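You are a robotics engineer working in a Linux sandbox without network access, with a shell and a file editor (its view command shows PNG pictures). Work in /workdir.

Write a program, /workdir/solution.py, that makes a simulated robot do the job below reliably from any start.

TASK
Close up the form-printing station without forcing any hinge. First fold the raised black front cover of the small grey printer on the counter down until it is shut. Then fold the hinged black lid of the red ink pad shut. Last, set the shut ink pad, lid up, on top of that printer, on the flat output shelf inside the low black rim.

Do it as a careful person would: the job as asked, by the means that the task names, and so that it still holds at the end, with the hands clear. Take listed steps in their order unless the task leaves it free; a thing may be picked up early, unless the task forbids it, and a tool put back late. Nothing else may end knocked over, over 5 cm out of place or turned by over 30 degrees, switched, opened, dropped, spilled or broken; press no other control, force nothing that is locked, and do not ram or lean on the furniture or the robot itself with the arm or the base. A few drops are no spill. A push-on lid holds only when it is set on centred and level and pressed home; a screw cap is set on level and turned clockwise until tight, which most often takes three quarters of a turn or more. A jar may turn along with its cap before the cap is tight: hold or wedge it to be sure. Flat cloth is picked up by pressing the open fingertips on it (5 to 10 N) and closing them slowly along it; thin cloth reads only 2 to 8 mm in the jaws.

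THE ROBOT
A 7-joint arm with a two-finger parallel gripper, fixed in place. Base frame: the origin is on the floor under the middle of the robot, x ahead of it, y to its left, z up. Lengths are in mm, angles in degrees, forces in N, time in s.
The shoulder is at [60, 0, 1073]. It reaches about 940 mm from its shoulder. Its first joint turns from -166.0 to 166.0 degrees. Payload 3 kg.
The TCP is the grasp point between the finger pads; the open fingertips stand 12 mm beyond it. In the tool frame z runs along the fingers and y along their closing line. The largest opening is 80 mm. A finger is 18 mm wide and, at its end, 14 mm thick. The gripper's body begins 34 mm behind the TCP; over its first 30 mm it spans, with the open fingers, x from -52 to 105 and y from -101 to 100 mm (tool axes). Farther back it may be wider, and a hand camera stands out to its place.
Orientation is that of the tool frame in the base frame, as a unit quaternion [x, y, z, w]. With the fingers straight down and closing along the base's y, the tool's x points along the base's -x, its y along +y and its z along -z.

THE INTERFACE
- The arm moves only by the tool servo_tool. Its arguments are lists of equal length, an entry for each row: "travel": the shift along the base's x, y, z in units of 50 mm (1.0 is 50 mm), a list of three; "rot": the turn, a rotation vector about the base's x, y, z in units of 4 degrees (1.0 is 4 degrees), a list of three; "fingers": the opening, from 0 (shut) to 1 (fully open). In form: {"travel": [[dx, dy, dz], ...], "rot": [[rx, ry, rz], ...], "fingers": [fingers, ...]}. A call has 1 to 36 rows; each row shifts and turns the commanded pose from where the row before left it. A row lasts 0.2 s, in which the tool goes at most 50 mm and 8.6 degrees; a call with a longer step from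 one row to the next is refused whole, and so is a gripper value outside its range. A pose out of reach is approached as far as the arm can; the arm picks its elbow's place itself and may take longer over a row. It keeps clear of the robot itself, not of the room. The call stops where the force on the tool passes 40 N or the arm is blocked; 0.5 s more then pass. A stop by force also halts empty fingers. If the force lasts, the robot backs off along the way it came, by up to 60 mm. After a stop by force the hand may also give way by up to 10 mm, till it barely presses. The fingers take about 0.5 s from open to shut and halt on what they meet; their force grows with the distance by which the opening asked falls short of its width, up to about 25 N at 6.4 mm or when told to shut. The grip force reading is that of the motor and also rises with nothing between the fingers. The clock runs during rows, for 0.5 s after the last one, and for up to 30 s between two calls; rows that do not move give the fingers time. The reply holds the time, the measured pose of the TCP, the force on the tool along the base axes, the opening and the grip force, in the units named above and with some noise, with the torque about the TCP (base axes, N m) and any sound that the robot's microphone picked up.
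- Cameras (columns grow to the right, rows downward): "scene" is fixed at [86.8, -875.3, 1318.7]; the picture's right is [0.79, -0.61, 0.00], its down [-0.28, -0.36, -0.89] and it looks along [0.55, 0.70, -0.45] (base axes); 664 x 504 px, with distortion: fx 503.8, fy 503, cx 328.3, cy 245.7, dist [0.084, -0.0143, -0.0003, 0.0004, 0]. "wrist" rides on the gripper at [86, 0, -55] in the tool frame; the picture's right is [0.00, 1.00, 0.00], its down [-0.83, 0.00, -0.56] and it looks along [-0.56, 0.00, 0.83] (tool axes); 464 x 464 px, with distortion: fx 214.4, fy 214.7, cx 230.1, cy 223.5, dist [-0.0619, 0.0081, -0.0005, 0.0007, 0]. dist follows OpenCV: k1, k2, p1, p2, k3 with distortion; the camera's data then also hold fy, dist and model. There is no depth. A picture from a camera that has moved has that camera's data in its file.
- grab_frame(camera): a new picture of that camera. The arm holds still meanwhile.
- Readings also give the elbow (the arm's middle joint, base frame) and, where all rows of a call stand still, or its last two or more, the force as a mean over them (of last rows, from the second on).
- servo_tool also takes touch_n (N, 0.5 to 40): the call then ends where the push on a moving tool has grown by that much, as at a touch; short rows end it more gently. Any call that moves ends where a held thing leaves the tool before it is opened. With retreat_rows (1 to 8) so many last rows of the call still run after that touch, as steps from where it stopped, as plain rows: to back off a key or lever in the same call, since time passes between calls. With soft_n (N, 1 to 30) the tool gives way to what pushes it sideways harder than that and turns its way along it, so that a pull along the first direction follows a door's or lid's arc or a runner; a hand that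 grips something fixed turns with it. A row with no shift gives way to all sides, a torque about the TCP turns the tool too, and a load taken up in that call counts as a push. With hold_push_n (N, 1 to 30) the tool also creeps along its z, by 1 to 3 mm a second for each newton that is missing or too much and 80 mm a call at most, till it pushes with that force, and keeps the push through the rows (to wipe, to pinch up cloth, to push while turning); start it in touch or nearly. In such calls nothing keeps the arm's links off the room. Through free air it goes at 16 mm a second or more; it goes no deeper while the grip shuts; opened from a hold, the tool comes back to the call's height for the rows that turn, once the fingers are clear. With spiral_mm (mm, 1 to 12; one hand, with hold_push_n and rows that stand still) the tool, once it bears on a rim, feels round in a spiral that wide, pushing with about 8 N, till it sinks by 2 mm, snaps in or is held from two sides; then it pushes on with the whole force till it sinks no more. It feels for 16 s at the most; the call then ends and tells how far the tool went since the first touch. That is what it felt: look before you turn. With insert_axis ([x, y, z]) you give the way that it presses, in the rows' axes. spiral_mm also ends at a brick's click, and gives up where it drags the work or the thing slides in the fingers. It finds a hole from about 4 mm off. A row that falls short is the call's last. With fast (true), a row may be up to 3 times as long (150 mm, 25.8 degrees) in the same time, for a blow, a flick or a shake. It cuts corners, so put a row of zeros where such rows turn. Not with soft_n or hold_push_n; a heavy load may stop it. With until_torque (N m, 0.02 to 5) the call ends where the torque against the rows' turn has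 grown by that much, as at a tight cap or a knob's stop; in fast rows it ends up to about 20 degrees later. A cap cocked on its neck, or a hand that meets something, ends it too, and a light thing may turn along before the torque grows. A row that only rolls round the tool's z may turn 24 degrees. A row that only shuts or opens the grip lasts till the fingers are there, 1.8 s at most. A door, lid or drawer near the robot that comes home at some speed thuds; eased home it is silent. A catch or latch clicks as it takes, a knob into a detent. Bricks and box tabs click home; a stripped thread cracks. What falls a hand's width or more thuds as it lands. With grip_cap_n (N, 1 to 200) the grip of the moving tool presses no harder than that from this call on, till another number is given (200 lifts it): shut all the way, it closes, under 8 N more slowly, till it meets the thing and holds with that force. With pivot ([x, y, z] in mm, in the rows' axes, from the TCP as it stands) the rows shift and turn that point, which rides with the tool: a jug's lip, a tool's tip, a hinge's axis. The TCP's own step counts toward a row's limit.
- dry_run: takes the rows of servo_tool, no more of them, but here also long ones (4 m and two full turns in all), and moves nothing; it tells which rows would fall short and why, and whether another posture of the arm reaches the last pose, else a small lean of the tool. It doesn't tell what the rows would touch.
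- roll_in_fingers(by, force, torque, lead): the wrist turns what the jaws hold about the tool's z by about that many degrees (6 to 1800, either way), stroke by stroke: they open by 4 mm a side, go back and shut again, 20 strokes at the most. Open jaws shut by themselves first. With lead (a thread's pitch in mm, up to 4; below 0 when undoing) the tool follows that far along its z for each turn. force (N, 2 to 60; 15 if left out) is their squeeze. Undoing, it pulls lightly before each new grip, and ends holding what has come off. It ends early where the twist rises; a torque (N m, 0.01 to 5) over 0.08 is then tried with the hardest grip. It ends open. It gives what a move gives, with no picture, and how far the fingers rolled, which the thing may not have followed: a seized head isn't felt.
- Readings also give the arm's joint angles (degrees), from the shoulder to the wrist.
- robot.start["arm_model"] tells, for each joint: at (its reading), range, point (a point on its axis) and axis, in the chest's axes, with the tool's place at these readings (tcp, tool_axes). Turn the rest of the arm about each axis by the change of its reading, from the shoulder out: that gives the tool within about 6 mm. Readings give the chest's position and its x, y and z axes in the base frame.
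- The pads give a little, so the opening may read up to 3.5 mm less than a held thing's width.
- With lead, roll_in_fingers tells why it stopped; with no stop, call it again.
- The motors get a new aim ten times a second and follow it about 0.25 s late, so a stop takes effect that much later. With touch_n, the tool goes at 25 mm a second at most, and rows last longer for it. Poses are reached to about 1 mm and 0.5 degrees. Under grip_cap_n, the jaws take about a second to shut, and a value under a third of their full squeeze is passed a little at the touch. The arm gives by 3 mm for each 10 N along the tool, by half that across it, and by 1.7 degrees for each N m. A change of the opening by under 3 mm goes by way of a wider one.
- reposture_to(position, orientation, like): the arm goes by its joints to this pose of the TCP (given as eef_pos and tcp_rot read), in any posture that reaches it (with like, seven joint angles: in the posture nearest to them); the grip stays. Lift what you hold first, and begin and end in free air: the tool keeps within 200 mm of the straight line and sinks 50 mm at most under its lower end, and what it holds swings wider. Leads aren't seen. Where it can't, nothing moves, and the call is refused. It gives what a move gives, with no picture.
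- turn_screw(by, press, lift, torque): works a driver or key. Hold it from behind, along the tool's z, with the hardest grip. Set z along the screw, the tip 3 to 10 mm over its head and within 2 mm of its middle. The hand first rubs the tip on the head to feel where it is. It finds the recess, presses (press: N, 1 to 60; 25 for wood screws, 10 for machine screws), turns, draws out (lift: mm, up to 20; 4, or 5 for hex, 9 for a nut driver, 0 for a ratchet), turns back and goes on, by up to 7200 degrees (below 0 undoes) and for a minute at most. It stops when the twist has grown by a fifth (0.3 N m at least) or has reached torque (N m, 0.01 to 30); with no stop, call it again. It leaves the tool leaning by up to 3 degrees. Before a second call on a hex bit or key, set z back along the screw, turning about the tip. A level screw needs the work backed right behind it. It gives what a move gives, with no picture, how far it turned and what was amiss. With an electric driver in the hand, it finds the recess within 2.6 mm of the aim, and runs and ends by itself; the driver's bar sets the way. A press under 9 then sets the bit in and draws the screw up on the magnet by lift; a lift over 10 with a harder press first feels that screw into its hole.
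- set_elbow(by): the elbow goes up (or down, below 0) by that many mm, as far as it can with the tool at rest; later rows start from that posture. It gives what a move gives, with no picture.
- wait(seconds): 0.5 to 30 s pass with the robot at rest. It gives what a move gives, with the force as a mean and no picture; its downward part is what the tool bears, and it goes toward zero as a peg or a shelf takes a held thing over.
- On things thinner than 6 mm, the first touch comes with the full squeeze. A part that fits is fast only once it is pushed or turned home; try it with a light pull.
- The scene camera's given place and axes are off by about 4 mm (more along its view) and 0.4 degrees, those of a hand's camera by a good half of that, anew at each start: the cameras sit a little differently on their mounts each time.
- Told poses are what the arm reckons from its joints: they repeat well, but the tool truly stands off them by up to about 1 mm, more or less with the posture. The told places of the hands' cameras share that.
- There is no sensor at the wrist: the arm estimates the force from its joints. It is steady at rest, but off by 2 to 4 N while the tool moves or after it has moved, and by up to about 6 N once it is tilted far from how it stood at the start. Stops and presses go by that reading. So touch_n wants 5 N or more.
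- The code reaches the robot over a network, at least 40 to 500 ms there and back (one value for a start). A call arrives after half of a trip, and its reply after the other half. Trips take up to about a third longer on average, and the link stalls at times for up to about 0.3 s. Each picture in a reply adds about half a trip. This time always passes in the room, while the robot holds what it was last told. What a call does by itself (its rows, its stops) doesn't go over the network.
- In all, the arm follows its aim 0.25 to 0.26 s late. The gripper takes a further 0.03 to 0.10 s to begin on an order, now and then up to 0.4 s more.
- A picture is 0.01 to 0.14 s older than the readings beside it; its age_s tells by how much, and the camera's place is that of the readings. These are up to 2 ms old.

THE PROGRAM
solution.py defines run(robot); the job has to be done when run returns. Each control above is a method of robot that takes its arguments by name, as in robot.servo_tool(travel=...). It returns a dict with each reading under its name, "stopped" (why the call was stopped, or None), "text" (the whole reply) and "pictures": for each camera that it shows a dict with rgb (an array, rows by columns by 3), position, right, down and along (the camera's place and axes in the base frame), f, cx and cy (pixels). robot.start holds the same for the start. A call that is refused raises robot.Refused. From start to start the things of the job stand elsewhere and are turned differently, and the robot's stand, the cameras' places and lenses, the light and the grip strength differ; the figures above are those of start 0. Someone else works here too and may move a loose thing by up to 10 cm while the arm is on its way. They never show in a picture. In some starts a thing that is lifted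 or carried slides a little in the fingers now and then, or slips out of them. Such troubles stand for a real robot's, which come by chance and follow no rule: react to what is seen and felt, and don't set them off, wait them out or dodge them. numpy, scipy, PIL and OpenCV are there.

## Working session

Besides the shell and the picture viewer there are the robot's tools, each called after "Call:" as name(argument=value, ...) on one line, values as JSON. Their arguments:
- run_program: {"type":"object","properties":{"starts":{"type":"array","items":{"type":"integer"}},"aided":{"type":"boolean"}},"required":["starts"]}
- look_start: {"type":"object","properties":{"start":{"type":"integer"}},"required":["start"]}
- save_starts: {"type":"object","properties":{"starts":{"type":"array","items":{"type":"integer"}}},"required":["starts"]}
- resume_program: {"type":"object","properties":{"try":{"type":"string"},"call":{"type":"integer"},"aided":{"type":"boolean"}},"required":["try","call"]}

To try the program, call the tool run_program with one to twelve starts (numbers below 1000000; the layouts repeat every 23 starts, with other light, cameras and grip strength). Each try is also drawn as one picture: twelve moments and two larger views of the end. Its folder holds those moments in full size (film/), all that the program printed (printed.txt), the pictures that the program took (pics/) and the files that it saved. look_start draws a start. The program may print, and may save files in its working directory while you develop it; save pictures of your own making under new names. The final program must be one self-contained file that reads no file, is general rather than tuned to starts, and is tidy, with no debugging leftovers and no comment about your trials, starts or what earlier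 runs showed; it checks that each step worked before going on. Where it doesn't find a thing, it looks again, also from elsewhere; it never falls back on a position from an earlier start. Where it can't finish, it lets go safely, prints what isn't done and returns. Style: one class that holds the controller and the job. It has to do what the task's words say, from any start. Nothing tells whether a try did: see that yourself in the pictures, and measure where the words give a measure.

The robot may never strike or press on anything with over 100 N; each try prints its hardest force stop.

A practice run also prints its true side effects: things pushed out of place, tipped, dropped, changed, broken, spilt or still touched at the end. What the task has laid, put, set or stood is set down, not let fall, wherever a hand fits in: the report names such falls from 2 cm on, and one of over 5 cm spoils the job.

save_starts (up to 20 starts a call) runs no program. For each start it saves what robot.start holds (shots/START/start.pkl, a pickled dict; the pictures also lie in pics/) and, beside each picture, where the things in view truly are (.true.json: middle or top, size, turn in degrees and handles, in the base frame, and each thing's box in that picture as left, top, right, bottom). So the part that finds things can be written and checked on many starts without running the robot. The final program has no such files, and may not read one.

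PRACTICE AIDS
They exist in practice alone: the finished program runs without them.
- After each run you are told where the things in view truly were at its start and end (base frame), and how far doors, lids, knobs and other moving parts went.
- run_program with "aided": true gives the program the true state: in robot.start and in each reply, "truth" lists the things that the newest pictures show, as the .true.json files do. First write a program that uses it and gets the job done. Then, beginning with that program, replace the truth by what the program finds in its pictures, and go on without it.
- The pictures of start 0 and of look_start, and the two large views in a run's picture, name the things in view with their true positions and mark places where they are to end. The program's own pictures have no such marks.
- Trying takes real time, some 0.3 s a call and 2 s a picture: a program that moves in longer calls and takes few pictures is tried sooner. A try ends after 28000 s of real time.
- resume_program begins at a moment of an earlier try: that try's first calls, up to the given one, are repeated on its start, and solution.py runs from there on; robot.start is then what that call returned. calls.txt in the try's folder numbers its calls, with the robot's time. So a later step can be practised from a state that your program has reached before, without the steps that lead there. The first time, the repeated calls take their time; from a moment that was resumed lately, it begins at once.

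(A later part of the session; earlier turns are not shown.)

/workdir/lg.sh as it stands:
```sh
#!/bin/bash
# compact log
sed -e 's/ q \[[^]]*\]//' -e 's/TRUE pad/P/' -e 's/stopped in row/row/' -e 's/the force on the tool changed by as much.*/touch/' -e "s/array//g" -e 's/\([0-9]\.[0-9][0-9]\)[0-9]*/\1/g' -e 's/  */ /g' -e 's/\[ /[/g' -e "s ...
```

Call:
run_program(starts=[1,22,12], aided=true)

```text
start 1: the program ran to its end; ended at 129 s after 49 calls; force stops 0; side effects: none; picture: runs/042_start1/film.png
truly, at the start (base frame, mm): printer cover middle [802.0, 320.0, 937.0], turned to 80.0 degrees (shut 0.0, open 135.0); ink pad lid middle [742.0, 157.0, 802.0], turned to 105.1 degrees (shut 0.0, open 178.0); ink pad middle [691.0, 148.0, 766.0], turned -80.0 degrees; printer output shelf top [800.0, 510.0, 931.0], turned -90.0 degrees; copy key middle [360.0, 770.0, 986.0], slid to -0.0 (shut 0.0, open 2.0)
truly, at the end (base frame, mm): printer cover middle [802.0, 348.0, 871.0], turned to -0.0 degrees (shut 0.0, open 135.0); ink pad lid middle [754.0, 503.0, 945.0], turned to -0.0 degrees (shut 0.0, open 178.0); ink pad middle [754.0, 503.0, 937.0], turned 0.0 degrees; printer output shelf top [800.0, 510.0, 931.0], turned -90.0 degrees; form printer middle [813.0, 411.0, 857.0], turned -90.0 degrees; paper guide middle [724.0, 293.0, 813.0], slid to 0.0 (shut 0.0, open 34.0); printer power switch middle [636.0, 285.0, 789.0], turned to -12.0 degrees (shut -12.0, open 12.0); print key middle [980.0, 530.0, 932.0], slid to -0.0 (shut 0.0, open 2.0); form printer plug middle [1044.0, 615.0, 1060.0], turned -90.0 degrees
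truly, parts that move: printer cover turns from 0 (shut) to 135 (open) degrees: 80 at the start, -0 to 80 on the way, -0 at the end; ink pad lid turns from 0 (shut) to 178 (open) degrees: 105.1 at the start, -0 to 105.1 on the way, -0 at the end; copy key slides from 0 (shut) to 2 (open) mm: -0 at the start, -0 to -0 on the way, -0 at the end; paper guide slides from 0 (shut) to 34 (open) mm: 0 at the start, 0 to 0 on the way, 0 at the end; print key slides from 0 (shut) to 2 (open) mm: -0 at the start, -0 to -0 on the way, -0 at the end; printer power switch turns from -12 (shut) to 12 (open) degrees: -12 at the start, -12 to -12 on the way, -12 at the end; copier lid turns from 0 (shut) to 80 (open) degrees: -0 at the start, -0 to -0 on the way, -0 at the end
Done: the cover and the ink pad are shut, and the pad lies on the output shelf.

start 22: the program ran to its end; ended at 133 s after 52 calls; force stops 0; side effects: none; picture: runs/042_start22/film.png
truly, at the start (base frame, mm): printer cover middle [752.0, 170.0, 937.0], turned to 80.0 degrees (shut 0.0, open 135.0); ink pad lid middle [578.0, 27.0, 802.0], turned to 105.1 degrees (shut 0.0, open 178.0); ink pad middle [627.0, 10.0, 766.0], turned 70.0 degrees; printer output shelf top [750.0, 360.0, 931.0], turned -90.0 degrees; paper guide middle [674.0, 142.0, 813.0], slid to 0.0 (shut 0.0, open 34.0); form printer middle [763.0, 261.0, 857.0], turned -90.0 degrees
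truly, at the end (base frame, mm): printer cover middle [752.0, 198.0, 871.0], turned to -0.0 degrees (shut 0.0, open 135.0); ink pad lid middle [752.0, 352.0, 945.0], turned to -0.0 degrees (shut 0.0, open 178.0); ink pad middle [752.0, 352.0, 937.0], turned 0.0 degrees; printer output shelf top [750.0, 360.0, 931.0], turned -90.0 degrees; form printer middle [763.0, 261.0, 857.0], turned -90.0 degrees; print key middle [930.0, 380.0, 932.0], slid to -0.0 (shut 0.0, open 2.0); form printer plug middle [994.0, 465.0, 1060.0], turned -90.0 degrees; paper guide middle [674.0, 143.0, 813.0], slid to 0.0 (shut 0.0, open 34.0); printer power switch middle [586.0, 135.0, 789.0], turned to -12.0 degrees (shut -12.0, open 12.0); form printer cord middle [969.0, 462.0, 859.0]; wad of forms middle [869.0, -63.0, 1014.0], turned -90.0 degrees; top sheet of the pile middle [877.0, -64.0, 1030.0], its own corners [[765.0, 71.0, 1005.0], [757.0, -190.0, 1056.0], [988.0, -198.0, 1058.0], [997.0, 66.0, 1027.0]], 100% lying open; wad of forms middle [886.0, -63.0, 999.0], turned -90.0 degrees
truly, parts that move: printer cover turns from 0 (shut) to 135 (open) degrees: 80 at the start, -0 to 80 on the way, -0 at the end; ink pad lid turns from 0 (shut) to 178 (open) degrees: 105.1 at the start, -0 to 105.1 on the way, -0 at the end; paper guide slides from 0 (shut) to 34 (open) mm: 0 at the start, 0 to 0 on the way, 0 at the end; print key slides from 0 (shut) to 2 (open) mm: -0 at the start, -0 to -0 on the way, -0 at the end; printer power switch turns from -12 (shut) to 12 (open) degrees: -12 at the start, -12 to -12 on the way, -12 at the end
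Done: the cover and the ink pad are shut, and the pad lies on the output shelf.

start 12: the program ran to its end; ended at 141 s after 50 calls; force stops 0; side effects: none; picture: runs/042_start12/film.png
truly, at the start (base frame, mm): printer cover middle [752.0, 270.0, 937.0], turned to 80.0 degrees (shut 0.0, open 135.0); ink pad lid middle [708.0, 104.0, 802.0], turned to 105.1 degrees (shut 0.0, open 178.0); ink pad middle [656.0, 103.0, 766.0], turned -89.0 degrees; printer output shelf top [750.0, 460.0, 931.0], turned -90.0 degrees
truly, at the end (base frame, mm): printer cover middle [752.0, 298.0, 871.0], turned to -0.0 degrees (shut 0.0, open 135.0); ink pad lid middle [749.0, 452.0, 945.0], turned to -0.0 degrees (shut 0.0, open 178.0); ink pad middle [749.0, 452.0, 937.0], turned 0.0 degrees; printer output shelf top [750.0, 460.0, 931.0], turned -90.0 degrees; form printer middle [763.0, 361.0, 857.0], turned -90.0 degrees; paper guide middle [674.0, 242.0, 813.0], slid to 0.0 (shut 0.0, open 34.0); printer power switch middle [586.0, 235.0, 789.0], turned to -12.0 degrees (shut -12.0, open 12.0); print key middle [930.0, 480.0, 932.0], slid to -0.0 (shut 0.0, open 2.0); copy key middle [310.0, 720.0, 986.0], slid to -0.0 (shut 0.0, open 2.0); form printer plug middle [994.0, 565.0, 1060.0], turned -90.0 degrees
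truly, parts that move: printer cover turns from 0 (shut) to 135 (open) degrees: 80 at the start, -0 to 80 on the way, -0 at the end; ink pad lid turns from 0 (shut) to 178 (open) degrees: 105.1 at the start, -0 to 105.1 on the way, -0 at the end; paper guide slides from 0 (shut) to 34 (open) mm: 0 at the start, 0 to 0 on the way, 0 at the end; printer power switch turns from -12 (shut) to 12 (open) degrees: -12 at the start, -12 to -12 on the way, -12 at the end; print key slides from 0 (shut) to 2 (open) mm: -0 at the start, -0 to -0 on the way, -0 at the end; copy key slides from 0 (shut) to 2 (open) mm: -0 at the start, -0 to -0 on the way, -0 at the end
Done: the cover and the ink pad are shut, and the pad lies on the output shelf.
```

```bash
cd /workdir && for s in 1 22 12; do echo == $s; ./lg.sh 042_start$s 185 | sed -e 's/ cov -*0.0//' | awk '/^grasp.*\(\(/{p=1} p' | grep -v '^stayed True'; done
```

```text
== 1
grasp (90, 8) (([0. , 0. , 15.7]), ([0.6, 0. , -0.8]), ([0.8, 0. , 0.6]), ([-127. , -48. , 946.7]), ([0. , 0.8, 0.6]), 13.2, 42) 0.2 s
 t88.4 n1 at [165.6 -160.5 916. ] F [0.4 0.1 -0.5] gap 80.0 P [231.8 -120.3 766. ] yaw 16 tilt 0 lid -0.0 
 t90.5 n5 at [205.5 -128.8 812.6] F [-0.7 0.1 0.1] gap 80.0 P [231.8 -120.3 766. ] yaw 16 tilt 0 lid -0.0 
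 t92.0 n2 at [217.2 -124.8 805.3] F [-0.8 0.3 -0.3] gap 80.0 P [231.8 -120.3 766. ] yaw 16 tilt 0 lid -0.0 
 t94.7 n9 {touch_n: 7} at [232.1 -120.8 782. ] F [-0.5 0. -0.1] gap 80.0 P [231.8 -120.3 766. ] yaw 16 tilt 0 lid -0.0 
 t96.3 n1 at [231.9 -121.3 782.1] F [0.1 1.2 -0.6] gap 71.4 P [231.8 -121.3 766. ] yaw 16 tilt 0 lid -0.0 
 t98.3 n6 at [230.2 -118.1 816. ] F [0.2 -0.4 -1.5] gap 71.4 P [229.8 -119.3 799. ] yaw 29 tilt 3 lid -0.0 
 t100.4 n6 at [230.1 -105.8 815.6] F [0.2 -0.2 0. ] gap 71.4 P [229.8 -107.3 799. ] yaw 70 tilt 5 lid 0.0 
 t102.0 n5 at [230.8 -99.9 844.1] F [-0.2 1.1 -0.1] gap 71.4 P [230.8 -100.3 828. ] yaw 90 tilt 0 lid -0.0 
 t103.7 n5 at [229.9 -100.2 986.5] F [0.9 0.2 -0.3] gap 71.4 P [229.8 -100.3 970. ] yaw 90 tilt 0 lid 0.0 
 t105.3 n5 at [111.2 -99.4 986.7] F [0.7 0.4 0.3] gap 71.4 P [111.8 -99.2 970. ] yaw 90 tilt 1 lid -0.0 
 t106.9 n5 at [-38.4 -100.4 987.5] F [0.5 0.9 -0.7] gap 71.4 P [-38.2 -100.1 971. ] yaw 90 tilt 0 lid 0.0 
 t108.6 n5 at [-66.7 -47.1 986.5] F [0.7 0.5 0.4] gap 71.4 P [-66.1 -47. 970. ] yaw 90 tilt 0 lid 0.0 
 t110.2 n5 at [-126.7 -48.7 961.4] F [-0.1 1.7 -1. ] gap 71.4 P [-126.1 -49. 944. ] yaw 90 tilt 0 lid 0.0 
 t111.5 n1 at [-126.7 -47.8 961.9] F [0.2 2.1 -1.4] gap 71.4 P [-127.1 -48. 945. ] yaw 90 tilt 0 lid 0.0 
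 t114.5 n22 {touch_n: 5, grip_cap_n: 8} at [-127. -47.9 953.7] F [0.1 0.9 2. ] gap 71.8 P [-127.1 -48. 937. ] yaw 90 tilt 0 lid 0.0 STOP row 12: touch
 t116.1 n1 at [-127. -47.9 953.7] F [-0.1 0.9 1.5] gap 80.0 P [-127.1 -48. 937. ] yaw 90 tilt 0 lid -0.0 
 t118.4 n7 {grip_cap_n: 200} at [-126.7 -47.9 1003.5] F [0.3 1.6 -0.6] gap 80.0 P [-127.1 -48. 937. ] yaw 90 tilt 0 lid -0.0 
 t120.2 n1 at [-126.7 -47.9 1003.6] F [0.1 1.5 -0.5] gap 0.0 P [-127.1 -48. 937. ] yaw 90 tilt 0 lid -0.0 
 t122.7 n8 {touch_n: 8} at [-126.7 -48.2 965.6] F [0. 1.2 0.3] gap 0.0 P [-127.1 -48. 937. ] yaw 90 tilt 0 lid -0.0 
 t125.0 n13 {touch_n: 5} at [-126.8 -48.3 962.1] F [1.4 -0.1 2.9] gap 0.0 P [-127.1 -48. 937. ] yaw 90 tilt 0 lid -0.0 STOP row 8: touch
 t126.4 n3 at [-126.5 -48.1 996.9] F [-0.4 1.6 0.6] gap 0.0 P [-127.1 -48. 937. ] yaw 90 tilt 0 lid -0.0 
 t128.7 n6 at [-95.3 -173.8 1040.3] F [0.3 1.2 -0.2] gap 0.0 P [-127.1 -48. 937. ] yaw 90 tilt 0 lid -0.0 
spot_pad {foot: ([-126.2, -48.6, 931. ]), yaw: 89.56, angle: 0, share: 1.0} P [-127.1 -48. 937. ] yaw 90 tilt 0 lid -0.0
== 22
grasp (90, 8) (([0., 0., 13.]), ([0., 0., -1.]), ([-1., 0., 0.]), ([-127., 0., 944.]), ([-0., -1., 0.]), 17.7, 45) 0.4 s
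 t87.5 n1 at [165.9 -160.4 916. ] F [1.5 -0.7 -1.3] gap 79.9 P [218. -117.9 766. ] yaw 160 tilt 0 lid -0.0 
 t90.9 n12 at [216.9 -118.2 818.2] F [0.7 -1.8 -0.6] gap 79.9 P [218. -117.9 766. ] yaw 160 tilt 0 lid -0.0 
 t92.5 n2 at [218.5 -117.1 806.9] F [-0.2 -2.4 -0.9] gap 79.9 P [218. -117.9 766. ] yaw 160 tilt 0 lid -0.0 
 t95.1 n9 {touch_n: 7} at [218.7 -117.9 780.1] F [-0.1 -0.9 0.5] gap 79.9 P [218. -117.9 766. ] yaw 160 tilt 0 lid -0.0 
 t96.8 n1 at [218.7 -117.9 780.1] F [0.6 -1.3 0.3] gap 71.5 P [218. -117.9 766. ] yaw 160 tilt 0 lid 0.0 
 t98.4 n5 at [218.1 -115.6 813.3] F [0.5 -1.5 -2.7] gap 71.5 P [215. -119.9 782. ] yaw 153 tilt 28 lid 27.5 
 t100.3 n5 at [225. -105.4 813.1] F [-0.5 -4. -0.6] gap 71.5 P [220. -106.9 782. ] yaw 118 tilt 28 lid 27.6 
 t102.1 n5 at [230.7 -94.5 812.9] F [0.7 -1.5 -1.6] gap 71.5 P [225.9 -93.9 782. ] yaw 90 tilt 27 lid 27.2 
 t103.8 n5 at [229.1 -95.3 955.1] F [1. 0.1 -2.5] gap 71.5 P [208.9 -93.9 910. ] yaw 90 tilt 60 lid 60.0 
 t105.6 n5 at [201.1 -100.2 984.4] F [3.4 -2.3 -2.3] gap 71.5 P [181. -98.9 939. ] yaw 90 tilt 60 lid 60.2 
 t107.2 n5 at [51.6 -99.7 984. ] F [2.3 0.4 -2.7] gap 71.5 P [30.9 -98. 939. ] yaw 90 tilt 60 lid 60.3 
 t108.8 n5 at [-66.7 -100.4 983.8] F [-0.8 -1.1 -2.5] gap 71.5 P [-72. -99. 953.] yaw 90 tilt 27 lid 27.4 
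 t110.5 n5 at [-67.5 -0.3 984.2] F [2. -1.5 -1.7] gap 71.5 P [-72.1 1. 953. ] yaw 90 tilt 28 lid 27.8 
 t112.1 n5 at [-127.3 0.6 958.8] F [-0.4 -2. 0. ] gap 71.5 P [-127.1 2. 940. ] yaw 90 tilt 6 lid 6.4 
 t113.4 n1 at [-126.7 -0.3 959.3] F [1.6 -2.7 -2.2] gap 71.5 P [-127.1 1. 941. ] yaw 90 tilt 7 lid 6.6 
 t116.5 n22 {touch_n: 5, grip_cap_n: 8} at [-126.5 0.1 951. ] F [1.6 -0.9 0.4] gap 71.8 P [-126.1 2. 937. ] yaw 90 tilt 0 lid -0.0 HEARD thud STOP row 13: touch
 t118.2 n1 at [-126.5 0.1 951. ] F [1.7 -0.3 -0.1] gap 79.9 P [-126.1 2. 937. ] yaw 90 tilt 0 lid -0.0 
 t120.4 n7 {grip_cap_n: 200} at [-126. -0.4 1000.8] F [1.2 -2.7 -2. ] gap 79.9 P [-126.1 2. 937. ] yaw 90 tilt 0 lid -0.0 
 t122.3 n1 at [-126.3 -0.4 1000.8] F [1.6 -0.1 -2.5] gap 0.0 P [-126.1 2. 937. ] yaw 90 tilt 0 lid -0.0 
 t124.7 n8 {touch_n: 8} at [-126.4 -0.4 962.8] F [1. -1.2 -2.2] gap 0.0 P [-126.1 2. 937. ] yaw 90 tilt 0 lid -0.0 
 t127.2 n13 {touch_n: 5} at [-126.1 -0.3 958.6] F [0. -1.3 2. ] gap 0.0 P [-126.1 2. 937. ] yaw 90 tilt 0 lid -0.0 STOP row 9: touch
 t128.7 n3 at [-126.4 -0.1 993.5] F [1. -0.9 -0.5] gap 0.0 P [-126.1 2. 937. ] yaw 90 tilt 0 lid -0.0 
 t131.0 n6 at [-94.6 -63.5 1108.3] F [-1.6 -1.6 -0.4] gap 0.0 P [-126.1 2. 937. ] yaw 90 tilt 0 lid -0.0 
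spot_pad {foot: ([-126.8, 1.1, 931. ]), yaw: 90.22, angle: 0, share: 1.0} P [-126.1 2. 937. ] yaw 90 tilt 0 lid -0.0
elbow [61. 24.5 -39.5 89.4 10.9 59.1 21.6] [52.1 22.1 -28.2 89.5 4.8 58.7 25.1] time: 133.2
eef_pos: [686.1, 321.2, 1108.9]
tcp_rot: [0.00, 0.99, 0.0, 0.11]
contact_force: [-2.2, 0.1, 0.8]
moment: [-0.18, -0.29, 0.15]
finger_gap: 0.0
finger_force: 14.8
joint angles: [52.1, 22.
== 12
grasp (90, 8) (([0. , 0. , 15.6]), ([0.5, 0. , -0.9]), ([0.9, 0. , 0.5]), ([-127. , 0. , 946.6]), ([0. , 0.9, 0.5]), 9.5, 45) 0.5 s
 t92.3 n1 at [277.3 -161.7 915.6] F [-1. 1.3 1.4] gap 80.2 P [220. -104.1 766. ] yaw 5 tilt 0 lid -0.0 
 t102.4 n43 at [198.2 -106.7 814.1] F [-2.7 1.4 1.7] gap 80.2 P [220. -104.1 766. ] yaw 5 tilt 0 lid -0.0 
 t103.8 n2 at [208.3 -105.3 805.7] F [-2.7 2.1 1.5] gap 80.2 P [220. -104.1 766. ] yaw 5 tilt 0 lid -0.0 
 t106.4 n9 {touch_n: 7} at [221.6 -103.4 783. ] F [-2. 0.5 1.3] gap 80.2 P [220. -104.1 766. ] yaw 5 tilt 0 lid -0.0 
 t107.9 n1 at [221.5 -103.5 783.1] F [-1.5 1.8 0. ] gap 71.4 P [220. -104.1 766. ] yaw 5 tilt 0 lid 0.1 
 t109.7 n5 at [221. -105.1 815.6] F [-1.9 0.2 0.1] gap 71.4 P [218. -101.1 783. ] yaw 12 tilt 26 lid 26.0 
 t111.2 n5 at [224.8 -107.5 815.8] F [-3.7 1.7 0.7] gap 71.4 P [219. -108.1 785. ] yaw 44 tilt 23 lid 21.8 
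 t112.8 n5 at [228.9 -108.7 815.7] F [-2. 0.1 0.7] gap 71.4 P [223. -110.1 784. ] yaw 77 tilt 25 lid 23.9 
 t114.5 n5 at [229.6 -109.7 871.7] F [-0.7 1.2 0.4] gap 71.4 P [209. -110.2 824. ] yaw 90 tilt 60 lid 59.9 
 t116.0 n5 at [230.3 -110.2 987.6] F [-1.5 2.1 2. ] gap 71.4 P [210. -111.2 940. ] yaw 90 tilt 60 lid 60.0 
 t117.8 n5 at [81. -90. 985.9] F [-1.1 1.3 1.6] gap 71.4 P [60. -91.3 938. ] yaw 90 tilt 60 lid 60.3 
 t119.3 n5 at [-66.4 -70.3 987. ] F [-2. -0.9 0.7] gap 71.4 P [-72. -71.4 953. ] yaw 90 tilt 27 lid 27.6 
 t120.9 n5 at [-67.8 0. 986.4] F [-1. -1. 1.5] gap 71.4 P [-73.1 -0.4 953. ] yaw 90 tilt 27 lid 26.9 
 t122.5 n5 at [-126.1 -0. 961.3] F [-1.5 0.7 -1.4] gap 71.4 P [-127.1 -1.4 941. ] yaw 90 tilt 6 lid 5.7 
 t123.7 n1 at [-127. -0. 962.3] F [-0.8 2.5 0.5] gap 71.4 P [-128.1 -0.4 941. ] yaw 90 tilt 6 lid 6.3 
 t126.8 n22 {touch_n: 5, grip_cap_n: 8} at [-127.3 0.5 954. ] F [-2.7 1.9 1.9] gap 71.8 P [-128.1 -0.4 937. ] yaw 90 tilt 0 lid 0.0 HEARD thud STOP row 13: touch
 t128.3 n1 at [-127.3 0.5 954. ] F [-1.5 2.1 2.2] gap 80.2 P [-128.1 -0.4 937. ] yaw 90 tilt 0 lid -0.0 
 t130.5 n7 {grip_cap_n: 200} at [-127.3 0.4 1003.9] F [-3.2 0.1 2.2] gap 80.2 P [-128.1 -0.4 937. ] yaw 90 tilt 0 lid -0.0 
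 t132.3 n1 at [-127.4 0.3 1003.7] F [-2.1 -0.3 3.2] gap 0.0 P [-128.1 -0.4 937. ] yaw 90 tilt 0 lid -0.0 
 t134.7 n8 {touch_n: 8} at [-127.2 0.4 964.8] F [-3. 1.6 1. ] gap 0.0 P [-128.1 -0.4 937. ] yaw 90 tilt 0 lid -0.0 
 t136.9 n13 {touch_n: 5} at [-127.1 0.5 961.4] F [-0.1 0.6 3. ] gap 0.0 P [-128.1 -0.4 937. ] yaw 90 tilt 0 lid -0.0 STOP row 8: touch
 t138.3 n3 at [-127.3 0.3 996.6] F [-1.9 1.3 2.8] gap 0.0 P [-128.1 -0.4 937. ] yaw 90 tilt 0 lid -0.0 
 t141.0 n8 at [-94.5 -174.4 1040.6] F [-2. 2.5 3.4] gap 0.0 P [-128.1 -0.4 937. ] yaw 90 tilt 0 lid -0.0 
spot_pad {foot: ([-127.7, 2.1, 931. ]), yaw: 90.22, angle: 0, share: 1.0} P [-128.1 -0.4 937. ] yaw 90 tilt 0 lid -0.0
```

```bash
cd /workdir && ls && wc -l sol.py && sed -n 1,380p sol.py
```

```text
__pycache__
a.txt
b.txt
ba.pkl
ba.py
base_exp.py
dbg.py
e1.py
e2.py
e3.py
e4.py
e40.py
e41.py
e42.py
e5.py
e50.py
e51.py
e52.py
e6.py
e7.py
e8.py
ed.py
exp.py
hook.py
hook2.py
hook3.py
hook4.py
hook5.py
hook6.py
hook7.py
kin.py
lg.sh
lib.py
m19.png
m307.png
m312.png
m314.png
mc.py
mc1.txt
mc11.txt
mc12.txt
mc2.py
mc3.py
mont.py
pics
probe.py
probe2.py
pv.py
runs
shots
sm.sh
sol.py
sol_v1.py
sol_v2.py
sol_v3.py
sol_v4.py
sol_v5.py
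sol_v6.py
sol_v7a.py
sol_v7b.py
sol_v7c.py
solution.py
st6.pkl
start0
t1.py
t10.py
t11.py
t12.py
t13.py
t14.py
t15.py
t16.py
t17.py
t18.py
t19.py
t2.py
t20.py
t21.py
t22.py
t3.py
t30.py
t31.py
t32.py
t33.py
t34.py
t4.py
t40.py
t41.py
t42.py
t5.py
t50.py
t51.py
t52.py
t53.py
t6.py
t7.py
t8.py
t9.py
t_plan.py
t_pr.py
tab.py
v
1042 sol.py
"""Close up the form-printing station: shut the printer's cover, shut the ink pad, shelve the pad.

Lengths are in mm and angles in degrees. Once the printer has been found, all geometry is in the
station frame: its origin is on the floor under the middle of the cover's hinge, x points out of
the printer's front, y away from the counter's edge and z up. A pose is (position, rotation matrix),
a box is (middle, rotation matrix, half sizes) and a path is a list of poses, one for each row.
"""
import contextlib
import functools
import itertools

import cv2
import numpy as np
from scipy.ndimage import map_coordinates
from scipy.spatial.transform import Rotation

X, Y, UP = np.eye(3)
COUNTER_Z, COUNTER_EDGE, SHELF_Z = 760.0, -168.0, 931.0
SHELF_LOW, SHELF_HIGH = np.array([-190, -118]), np.array([-82, 118])
PAD_HALF = np.array([55.0, 36.0, 8.0])
OPEN, PINCH = 80.0, 30.0
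# How high the pad is carried over a surface, and from how high it is eased down.
LIFT, HOVER = 40 * UP, 15 * UP

# Boxes are listed by two opposite corners.
# Where the middle of the ink pad's underside may be: on the free counter, or on the printer.
FREE_COUNTER = ((104, -170, COUNTER_Z), (340, 0, COUNTER_Z))
PRINTER_TOP = ((-190, -180, SHELF_Z), (0, 120, SHELF_Z))
# Where the camera goes to look at them, from their middles; it looks aslant at the printer, whose top glares.
COUNTER_EYES = ((0, -65, 240), (-50, -130, 210), (70, -120, 210), (0, -90, 330), (-70, -30, 220))
PRINTER_EYES = ((0, -130, 210), (70, -120, 210), (0, -65, 240), (0, -90, 330), (-50, -130, 210))
# Where it goes, from an open pad, to see the black lid against the counter and not against the dark floor.
LID_EYES = ((0, -190, 170), (-60, -150, 190), (60, -150, 190))
# Where and how the pad must lie for the hand to have the most room around it.
ROOMY_PLACE, ROOMY_YAW = np.array([230.0, -115.0, COUNTER_Z]), 8
# How much farther than the pad the fingertips turn when they twist it on a surface.
TWIST_SLIP = 1.3
# The room that the open pad may take up.
PAD_ROOM = ((121, -200, COUNTER_Z), (340, 0, 842))
# The open pad's tray and felt in its own frame (the hinge is toward y), and its lid from the hinge.
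TRAY, FELT = ((-55, -36, 0), (55, 36, 7.5)), ((-50.6, -31.5, 7.5), (50.6, 31.5, 10.2))
LID = ((0.5, -54.6, 0.2), (71.5, 54.6, 8))
# Dark marks on the printer's top: the paper slot and the rim's faces that look toward the robot.
MARKS = [((-77.5, -155, 930.8), (-72.5, 155, 931)), ((-191, -125, 931), (-115, -124.8, 942)),
         ((-191, 121, 931), (-115, 121.2, 942)), ((-189.7, -121, 931), (-189.5, 121, 953))]
# What the fingertips may work on: the counter and the printer's body.
SURFACES = [((-260, -168, 700), (1500, 260, 760)), ((-196, -178, 760), (-8, 200, 931))]
# What nothing may touch: the printer's tray, cheek and rim, the paper stack and its top sheets,
# the dishes with their food, the copier and the wall.
OBSTACLES = [((0, -150, 783), (121, 175, 820)), ((0, -179, 760), (84, -151, 832)),
             ((-195, -125, 931), (-190, 125, 954)), ((-195, -125, 931), (-115, -121, 943)),
             ((133, 6, 760), (416, 240, 1055)), ((280, 0, 890), (416, 240, 1055)), ((120, -26, 980), (280, 240, 1030)),
             ((311, -115, 760), (440, 10, 788)), ((322, -150, 760), (440, 10, 792)),
             ((340, -220, 760), (440, 10, 800)), ((331, -115, 760), (440, 10, 813)),
             ((346, -185, 760), (1500, 260, 815)), ((-950, -480, 0), (-295, 260, 1035)),
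             ((-1000, 245, 0), (1500, 300, 2000))]
# The hand in the tool frame: body, upper body, connectors, side box, camera stalk and camera.
HAND = [((-23, -101, -62), (23, 101, -34)), ((-31, -102, -108), (31, 102, -62)),
        ((-36, -95, -150), (36, 95, -108)), ((-52, -21, -90), (-25, 21, -45)),
        ((31, -5, -97), (78, 5, -68)), ((76, -14, -81), (108, 14, -47))]
CAMERA = np.array([86.0, 0.0, -54.0])
# One finger in the tool frame, with y counted outward from its pad: tip, middle and root.
FINGER = [((-8.5, 0, -10), (8.5, 13.5, 12)), ((-9.5, 2, -22), (9.5, 21, -10)),
          ((-11, 8, -34), (11, 27, -22))]
# Two edges of a finger's dark pad that the wrist camera sees against the light finger.
FINGER_EDGES = [((9.7, 8.8, 8), (9.7, 8.9, -4.3)), ((7.7, 7.6, -6.4), (-5.3, 7.6, -6.4))]
WRIST_BACK, WRIST_ASIDE, WRIST_REACH = 207.0, 88.0, 700.0


class StationCloser:
    def __init__(self, robot):
        self.robot = robot
        self.reading = robot.start
        self.origin, self.axes = np.zeros(3), np.eye(3)
        self.mount = None
        self.gap = OPEN
        self.surfaces, self.obstacles = [], []
        self.cover_angle = None
        self.pad, self.doubted, self.lost_hold = None, [], False
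        self.hand_points = self.skin([self.box(*corners) for corners in HAND], 15)

    # ------------------------------------------------------------------ geometry

    @staticmethod
    def turn(axis, angle):
        return Rotation.from_rotvec(np.multiply.outer(angle, axis), degrees=True).as_matrix()

    @staticmethod
    def skew(angle):
        """The angle as the least turn between two oblongs."""
        return (angle + 90) % 180 - 90

    @staticmethod
    def box(low, high):
        low, high = np.array(low, float), np.array(high, float)
        return (low + high) / 2, np.eye(3), (high - low) / 2

    @staticmethod
    def placed(boxes, position, rotation):
        return [(position + rotation @ middle, rotation @ axes, half) for middle, axes, half in boxes]

    @staticmethod
    def skin(boxes, spacing):
        """Points spread over the boxes' faces."""
        points = []
        for middle, axes, half in boxes:
            grid = np.array(list(itertools.product(*[np.linspace(-1, 1, int(2 * h / spacing) + 2) for h in half])))
            points.append(middle + (grid[(abs(grid) == 1).any(1)] * half) @ axes.T)
        return np.concatenate(points)

    @staticmethod
    def distance(points, boxes):
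        """Signed distance from each point to the nearest box."""
        nearest = np.full(points.shape[:-1], 1000, np.float32)
        flat = points.reshape(-1, 3).T.astype(np.float32)
        for middle, axes, half in boxes:
            beyond = abs(np.float32(axes.T) @ flat - np.float32(middle @ axes)[:, None]) - np.float32(half)[:, None]
            signed = np.sqrt((np.maximum(beyond, 0) ** 2).sum(0)) + np.minimum(beyond.max(0), 0)
            nearest = np.minimum(nearest, signed.reshape(nearest.shape))
        return nearest

    def tool(self, spin, lean=(0, 0)):
        """Fingers down with the camera toward `spin`; the wrist leans by `lean` toward x and y."""
        return self.turn([-lean[1], lean[0], 0], 1) @ self.turn(UP, spin) @ np.diag([1.0, -1.0, -1.0])

    def finger_boxes(self, gap):
        boxes = [self.box(*corners) for corners in FINGER]
        return [((middle + Y * gap / 2) * [1, side, 1], axes, half)
                for middle, axes, half in boxes for side in (-1, 1)]

    def cover(self):
        """A flap: its hinge, its axes when shut (outward, along the hinge, off its face) and its panel."""
        return dict(hinge=921 * UP, axes=self.turn(Y, 62.4), panel=self.box((3, -149, -1), (104, 149, 3)))

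    def lid(self, pad):
        axes = self.turn(UP, pad["yaw"])
        return dict(hinge=pad["foot"] + axes @ [0, 37, 8], axes=axes @ self.turn(UP, -90),
                    panel=self.box(*LID))

    def flap_box(self, flap, angle):
        return self.placed([flap["panel"]], flap["hinge"], flap["axes"] @ self.turn(-Y, angle))[0]

    def cover_boxes(self):
        return [] if self.cover_angle is None else [self.flap_box(self.cover(), self.cover_angle)]

    def pad_boxes(self, pad):
        if not pad:
            return []
        axes = self.turn(UP, pad["yaw"])
        if pad["angle"] == 0:
            return [(pad["foot"] + UP * PAD_HALF[2], axes, PAD_HALF)]
        base = self.placed([self.box(*FELT), self.box(*TRAY)], pad["foot"], axes)
        return [*base, self.flap_box(self.lid(pad), pad["angle"])]

    def screens(self):
        """What may hide the ink pad: the printer's cover and its input tray."""
        return self.cover_boxes() + self.obstacles[:1]

    def lid_room(self, pad, angles):
        """The room around the pad's lid at each of these angles."""
        lids = [self.skin([self.flap_box(self.lid(pad), angle)], 20) for angle in angles]
        return self.distance(np.array(lids), self.obstacles).min(1)

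    def movables(self):
        """The cover and the ink pad, as they were last known to stand."""
        return self.cover_boxes() + self.pad_boxes(self.pad)

    # ------------------------------------------------------------------ planning

    def clearance(self, poses, gap, movables, touching=False, held=()):
        """Room around the hand at each pose; `touching` lets the fingers meet what they work on."""
        positions = np.array([pose[0] for pose in poses])[:, None]
        rotations = np.array([pose[1].T for pose in poses])
        fingers = positions + self.skin([*self.finger_boxes(gap), *held], 24) @ rotations
        wrist = positions + np.outer([-150, -200, -245], UP) @ rotations
        everything = self.obstacles + self.surfaces + movables
        return np.min([self.distance(positions + self.hand_points @ rotations, everything).min(1),
                       self.distance(wrist, everything).min(1) - 46,
                       self.distance(fingers, self.obstacles if touching else everything).min(1)], 0)

    def arm(self, joints):
        """The tool's pose, and each joint's point and axis, at these joint angles."""
        model = self.robot.start["arm_model"]
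        rotation = self.axes.T @ np.transpose(self.robot.start["chest axes"])
        shift = self.axes.T @ (np.array(self.robot.start["chest position"]) - self.origin)
        turns = Rotation.from_rotvec(np.array(model["axis"]) * (joints - model["at"])[:, None], degrees=True)
        points, axes = [], []
        for point, axis, turn in zip(model["point"], model["axis"], turns.as_matrix()):
            points.append(shift + rotation @ point)
            axes.append(rotation @ axis)
            rotation = rotation @ turn
            shift = points[-1] - rotation @ point
        frame = rotation @ np.transpose(model["tool_axes"])
        return shift + rotation @ model["tcp"], frame, np.array(points), np.array(axes)

    def rehearse(self, joints, path, check_room=True):
        """The joint angles after following a path, or None where the arm can't or would brush something."""
        low, high = np.transpose(self.robot.start["arm_model"]["range"])
        low, high = np.minimum(low + 5, joints - 2), np.maximum(high - 5, joints + 2)
        links = []
        for position, rotation in path:
            for _ in range(2):
                tcp, frame, points, axes = self.arm(joints)
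                jacobian = np.vstack([np.cross(axes, tcp - points).T / 300, axes.T])
                error = np.r_[(position - tcp) / 300, Rotation.from_matrix(rotation @ frame.T).as_rotvec()]
                step = jacobian.T @ np.linalg.solve(jacobian @ jacobian.T + 1e-4 * np.eye(6), error)
                joints = joints + np.degrees(step)
            stretched = np.linalg.norm(points[4] - points[0]) > WRIST_REACH + 10
            if stretched or abs(error).max() > 0.03 or (joints < low).any() or (joints > high).any():
                return None
            links.append([*np.linspace(points[4], points[3], 5), points[4] + 25 * axes[5], points[4] - 25 * axes[5]])
        if check_room and self.distance(np.array(links), self.obstacles + self.surfaces).min() < 68:
            return None
        return joints

    def stretch(self, pose):
        """About how far the wrist must be from the shoulder to hold this pose."""
        shoulder = self.arm(self.joints())[2][0]
        span = pose[1].T @ (pose[0] - WRIST_BACK * pose[1][:, 2] - shoulder)
        return np.hypot(np.hypot(*span[:2]) - WRIST_ASIDE, span[2])

    def line(self, start, goal, step, long_way=False):
        """Rows of at most `step` from one pose to another; the tool may roll the long way round."""
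        change = start[1].T @ goal[1]
        swing = np.cross(UP, change[:, 2])
        swing *= np.degrees(np.arccos(np.clip(change[2, 2], -1, 1))) / max(np.linalg.norm(swing), 1e-9)
        rest = self.turn(swing, -1) @ change
        roll = np.degrees(np.arctan2(rest[1, 0], rest[0, 0]))
        roll -= np.copysign(360, roll) * long_way
        rows = max(np.linalg.norm(goal[0] - start[0]) / step, np.linalg.norm([*swing, roll]) / min(7, step / 2))
        shares = np.linspace(0, 1, int(rows) + 2)[1:]
        return list(zip(start[0] + np.outer(shares, goal[0] - start[0]),
                        start[1] @ self.turn(swing, shares) @ self.turn(UP, roll * shares)))

    def chain(self, poses, step):
        return [pose for start, goal in zip(poses, poses[1:]) for pose in self.line(start, goal, step)]

    @staticmethod
    def ways(start, goal):
        """Corner points from place to place: out toward the robot and up, across, and in again."""
        ways = set()
        for edge, height in itertools.product((np.inf, -70, -100, -115, -130, -148, -175, -220),
                                              (0, 900, 950, 1000, 1050, 1110)):
            out, back = ([(x, min(y, edge), z + share * max(height - z, 0)) for share in (0.15, 1)]
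                         for x, y, z in (start, goal))
            halfway = tuple(np.mean([out[1], back[1]], 0))
            ways |= {(tuple(start), first, out[1], middle, back[1], last, tuple(goal))
                     for first, middle, last in itertools.product(out, (out[1], halfway), back)}
        return sorted(ways)

    def route(self, joints, start, goal, gap, held=()):
        """A short, roomy way that keeps a held thing over the counter: (path, last joint angles), or None."""
        step, margins = 30, (10, 5) if held else (18, 11)
        for long_way in (False, True):
            if self.rehearse(joints, self.line(start, goal, step, long_way), False) is not None:
                break
        else:
            return None
        boxes = self.cover_boxes() + ([] if held else self.pad_boxes(self.pad))
        ends = self.clearance([start, goal], gap, boxes, held=held)

        @functools.cache
        def leg(*corners):
            """The rows between two corners, each (place, which end's turn), and the margins that they keep."""
            first, last = ((np.array(place), (start, goal)[end][1]) for place, end in corners)
            rolls = corners[0][1] != corners[1][1]
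            rows = self.line(first, last, step if rolls else 0.7 * step, long_way and rolls)
            away = np.linalg.norm(np.array([row[0] for row in rows])[:, None] - [start[0], goal[0]], axis=2)
            room = self.clearance(rows, gap, boxes, held=held) + 2
            kept = [m for m in margins if (room >= np.minimum((ends + away * m / 150).min(1), m)).all()]
            return rows + rows[-1:], kept

        def cost(choice):
            margin, way = choice
            overhang = max(0, COUNTER_EDGE + 70 - min(place[1] for place in way[1:-1])) if held else 0
            length = np.linalg.norm(np.diff(way, axis=0), axis=1).sum()
            return length + len(set(way)) + 12 * overhang + 6e4 / margin ** 2

        for margin, way in sorted(itertools.product(margins, self.ways(start[0], goal[0])), key=cost):
            corners = list(zip(way, (0, 0, 0, 0, 1, 1, 1)))
            pairs = [pair for pair in zip(corners, corners[1:]) if pair[0] != pair[1]]
            if all(margin in leg(*pair)[1] for pair in pairs):
                path = [row for pair in pairs for row in leg(*pair)[0]]
                after = self.rehearse(joints, path)
                if after is not None:
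                    return path, after
        return None

    def first_workable(self, options, gap):
        """The first option whose poses the arm can get to and go through, with the way there."""
        for option in itertools.islice(options, 40):
            poses = option["poses"]
            way = self.route(self.joints(), self.pose(), poses[0], gap)
            if way and self.rehearse(way[1], self.chain([poses[0], *poses], 25)) is not None:
                return dict(option, way=way[0])
        return None

    @staticmethod
    def backed(pose, length):
        return pose[0] - length * pose[1][:, 2], pose[1]

    def roll_cost(self, rotation):
        return 0.5 * (1 - rotation[:, 0] @ self.pose()[1][:, 0])

    # ------------------------------------------------------------------ moving

    def pose(self):
        return (self.axes.T @ (np.array(self.reading["eef_pos"]) - self.origin),
                self.axes.T @ Rotation.from_quat(self.reading["tcp_rot"]).as_matrix())

    def joints(self):
        return np.array(self.reading["joint angles"])

    def follow(self, path, rest=1, **options):
        """Move along a path and settle; tells why the robot stopped early, if it did."""
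        poses = [self.pose(), *self.line(self.pose(), path[0], 40), *path[1:], *path[-1:] * rest]
        travel = np.diff([pose[0] for pose in poses], axis=0) @ self.axes.T / 50
        turns = Rotation.from_matrix([b[1] @ a[1].T for a, b in zip(poses, poses[1:])])
        rot = turns.as_rotvec(degrees=True) @ self.axes.T / 4
        for rows in np.array_split(np.arange(len(travel)), -(-len(travel) // 36)):
            self.reading = self.robot.servo_tool(travel=travel[rows].tolist(), rot=rot[rows].tolist(),
                                                 fingers=[self.gap / OPEN] * len(rows), **options)
            if self.reading["stopped"]:
                return self.reading["stopped"]
        return None

    def move(self, goal, step, **options):
        return self.follow(self.line(self.pose(), goal, step), **options)

    def shift(self, offset, step, **options):
        position, rotation = self.pose()
        return self.move((position + offset, rotation), step, **options)

    def set_gap(self, gap):
        if gap != self.gap:
            self.gap = gap
            self.follow([self.pose()], rest=3)

    def straighten_wrist(self):
        """Bring back a wrist that has bent over the wrong way, from where few straight moves lead on."""
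        joints = self.joints()
        for shoulder in (0, -15, -30) if joints[5] < 0 or abs(joints[4]) > 115 else ():
            plain = np.array([joints[0], shoulder, joints[2], 135, 0, 50, joints[6]])
            path = [self.arm(between)[:2] for between in np.linspace(joints, plain, 36)[1:]]
            if self.clearance(path, self.gap, self.movables()).min() > 20:
                position = (self.origin + self.axes @ path[-1][0]).tolist()
                orientation = Rotation.from_matrix(self.axes @ path[-1][1]).as_quat().tolist()
                with contextlib.suppress(self.robot.Refused):
                    self.reading = self.robot.reposture_to(position=position, orientation=orientation,
                                                           like=plain.tolist())
                    return

    def raise_elbow(self):
        """Undo the elbow's sideways drift; for use in free air."""
        if abs(self.joints()[2]) > 35:
            self.reading = self.robot.set_elbow(by=100)

    # ------------------------------------------------------------------ pictures

    def view(self, picture, mounted=True):
        """A picture with its camera's pose, the hand in front of it, and its light and red channels."""
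        rgb = cv2.GaussianBlur(picture["rgb"].astype(np.float32), (0, 0), 0.6)
        position, rotation = self.pose()
        if mounted:
            place, axes = position + rotation @ self.mount[0], self.mount[1] @ rotation.T
        else:
            place = self.axes.T @ (picture["position"] - self.origin)
            axes = np.array([picture["right"], picture["down"], picture["along"]]) @ self.axes
        hand = [*self.finger_boxes(self.reading["finger_gap"]), self.box(*HAND[0])]
        hand = self.placed([(middle, turn, half + 2) for middle, turn, half in hand], position, rotation)
        return dict(picture, place=place, axes=axes, hand=hand, light=np.log(rgb[..., 1] + 40),
                    red=2 * np.clip(rgb[..., 0] - 1.4 * rgb[..., 1:].max(-1), 0, None) / (rgb[..., 0] + 30))

    def snap(self):
        return self.view(self.robot.grab_frame(camera="wrist")["pictures"]["wrist"])

    def look(self, target, eye, spins=range(0, 360, 30)):
        """Bring the wrist camera to `eye` and take a picture of `target`; None if it can't get there."""
        ray = (target - eye) / np.linalg.norm(target - eye)
        lean = -ray[:2] / max(np.hypot(*ray[:2]), 1e-9) * np.degrees(np.arccos(-ray[2]))
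```

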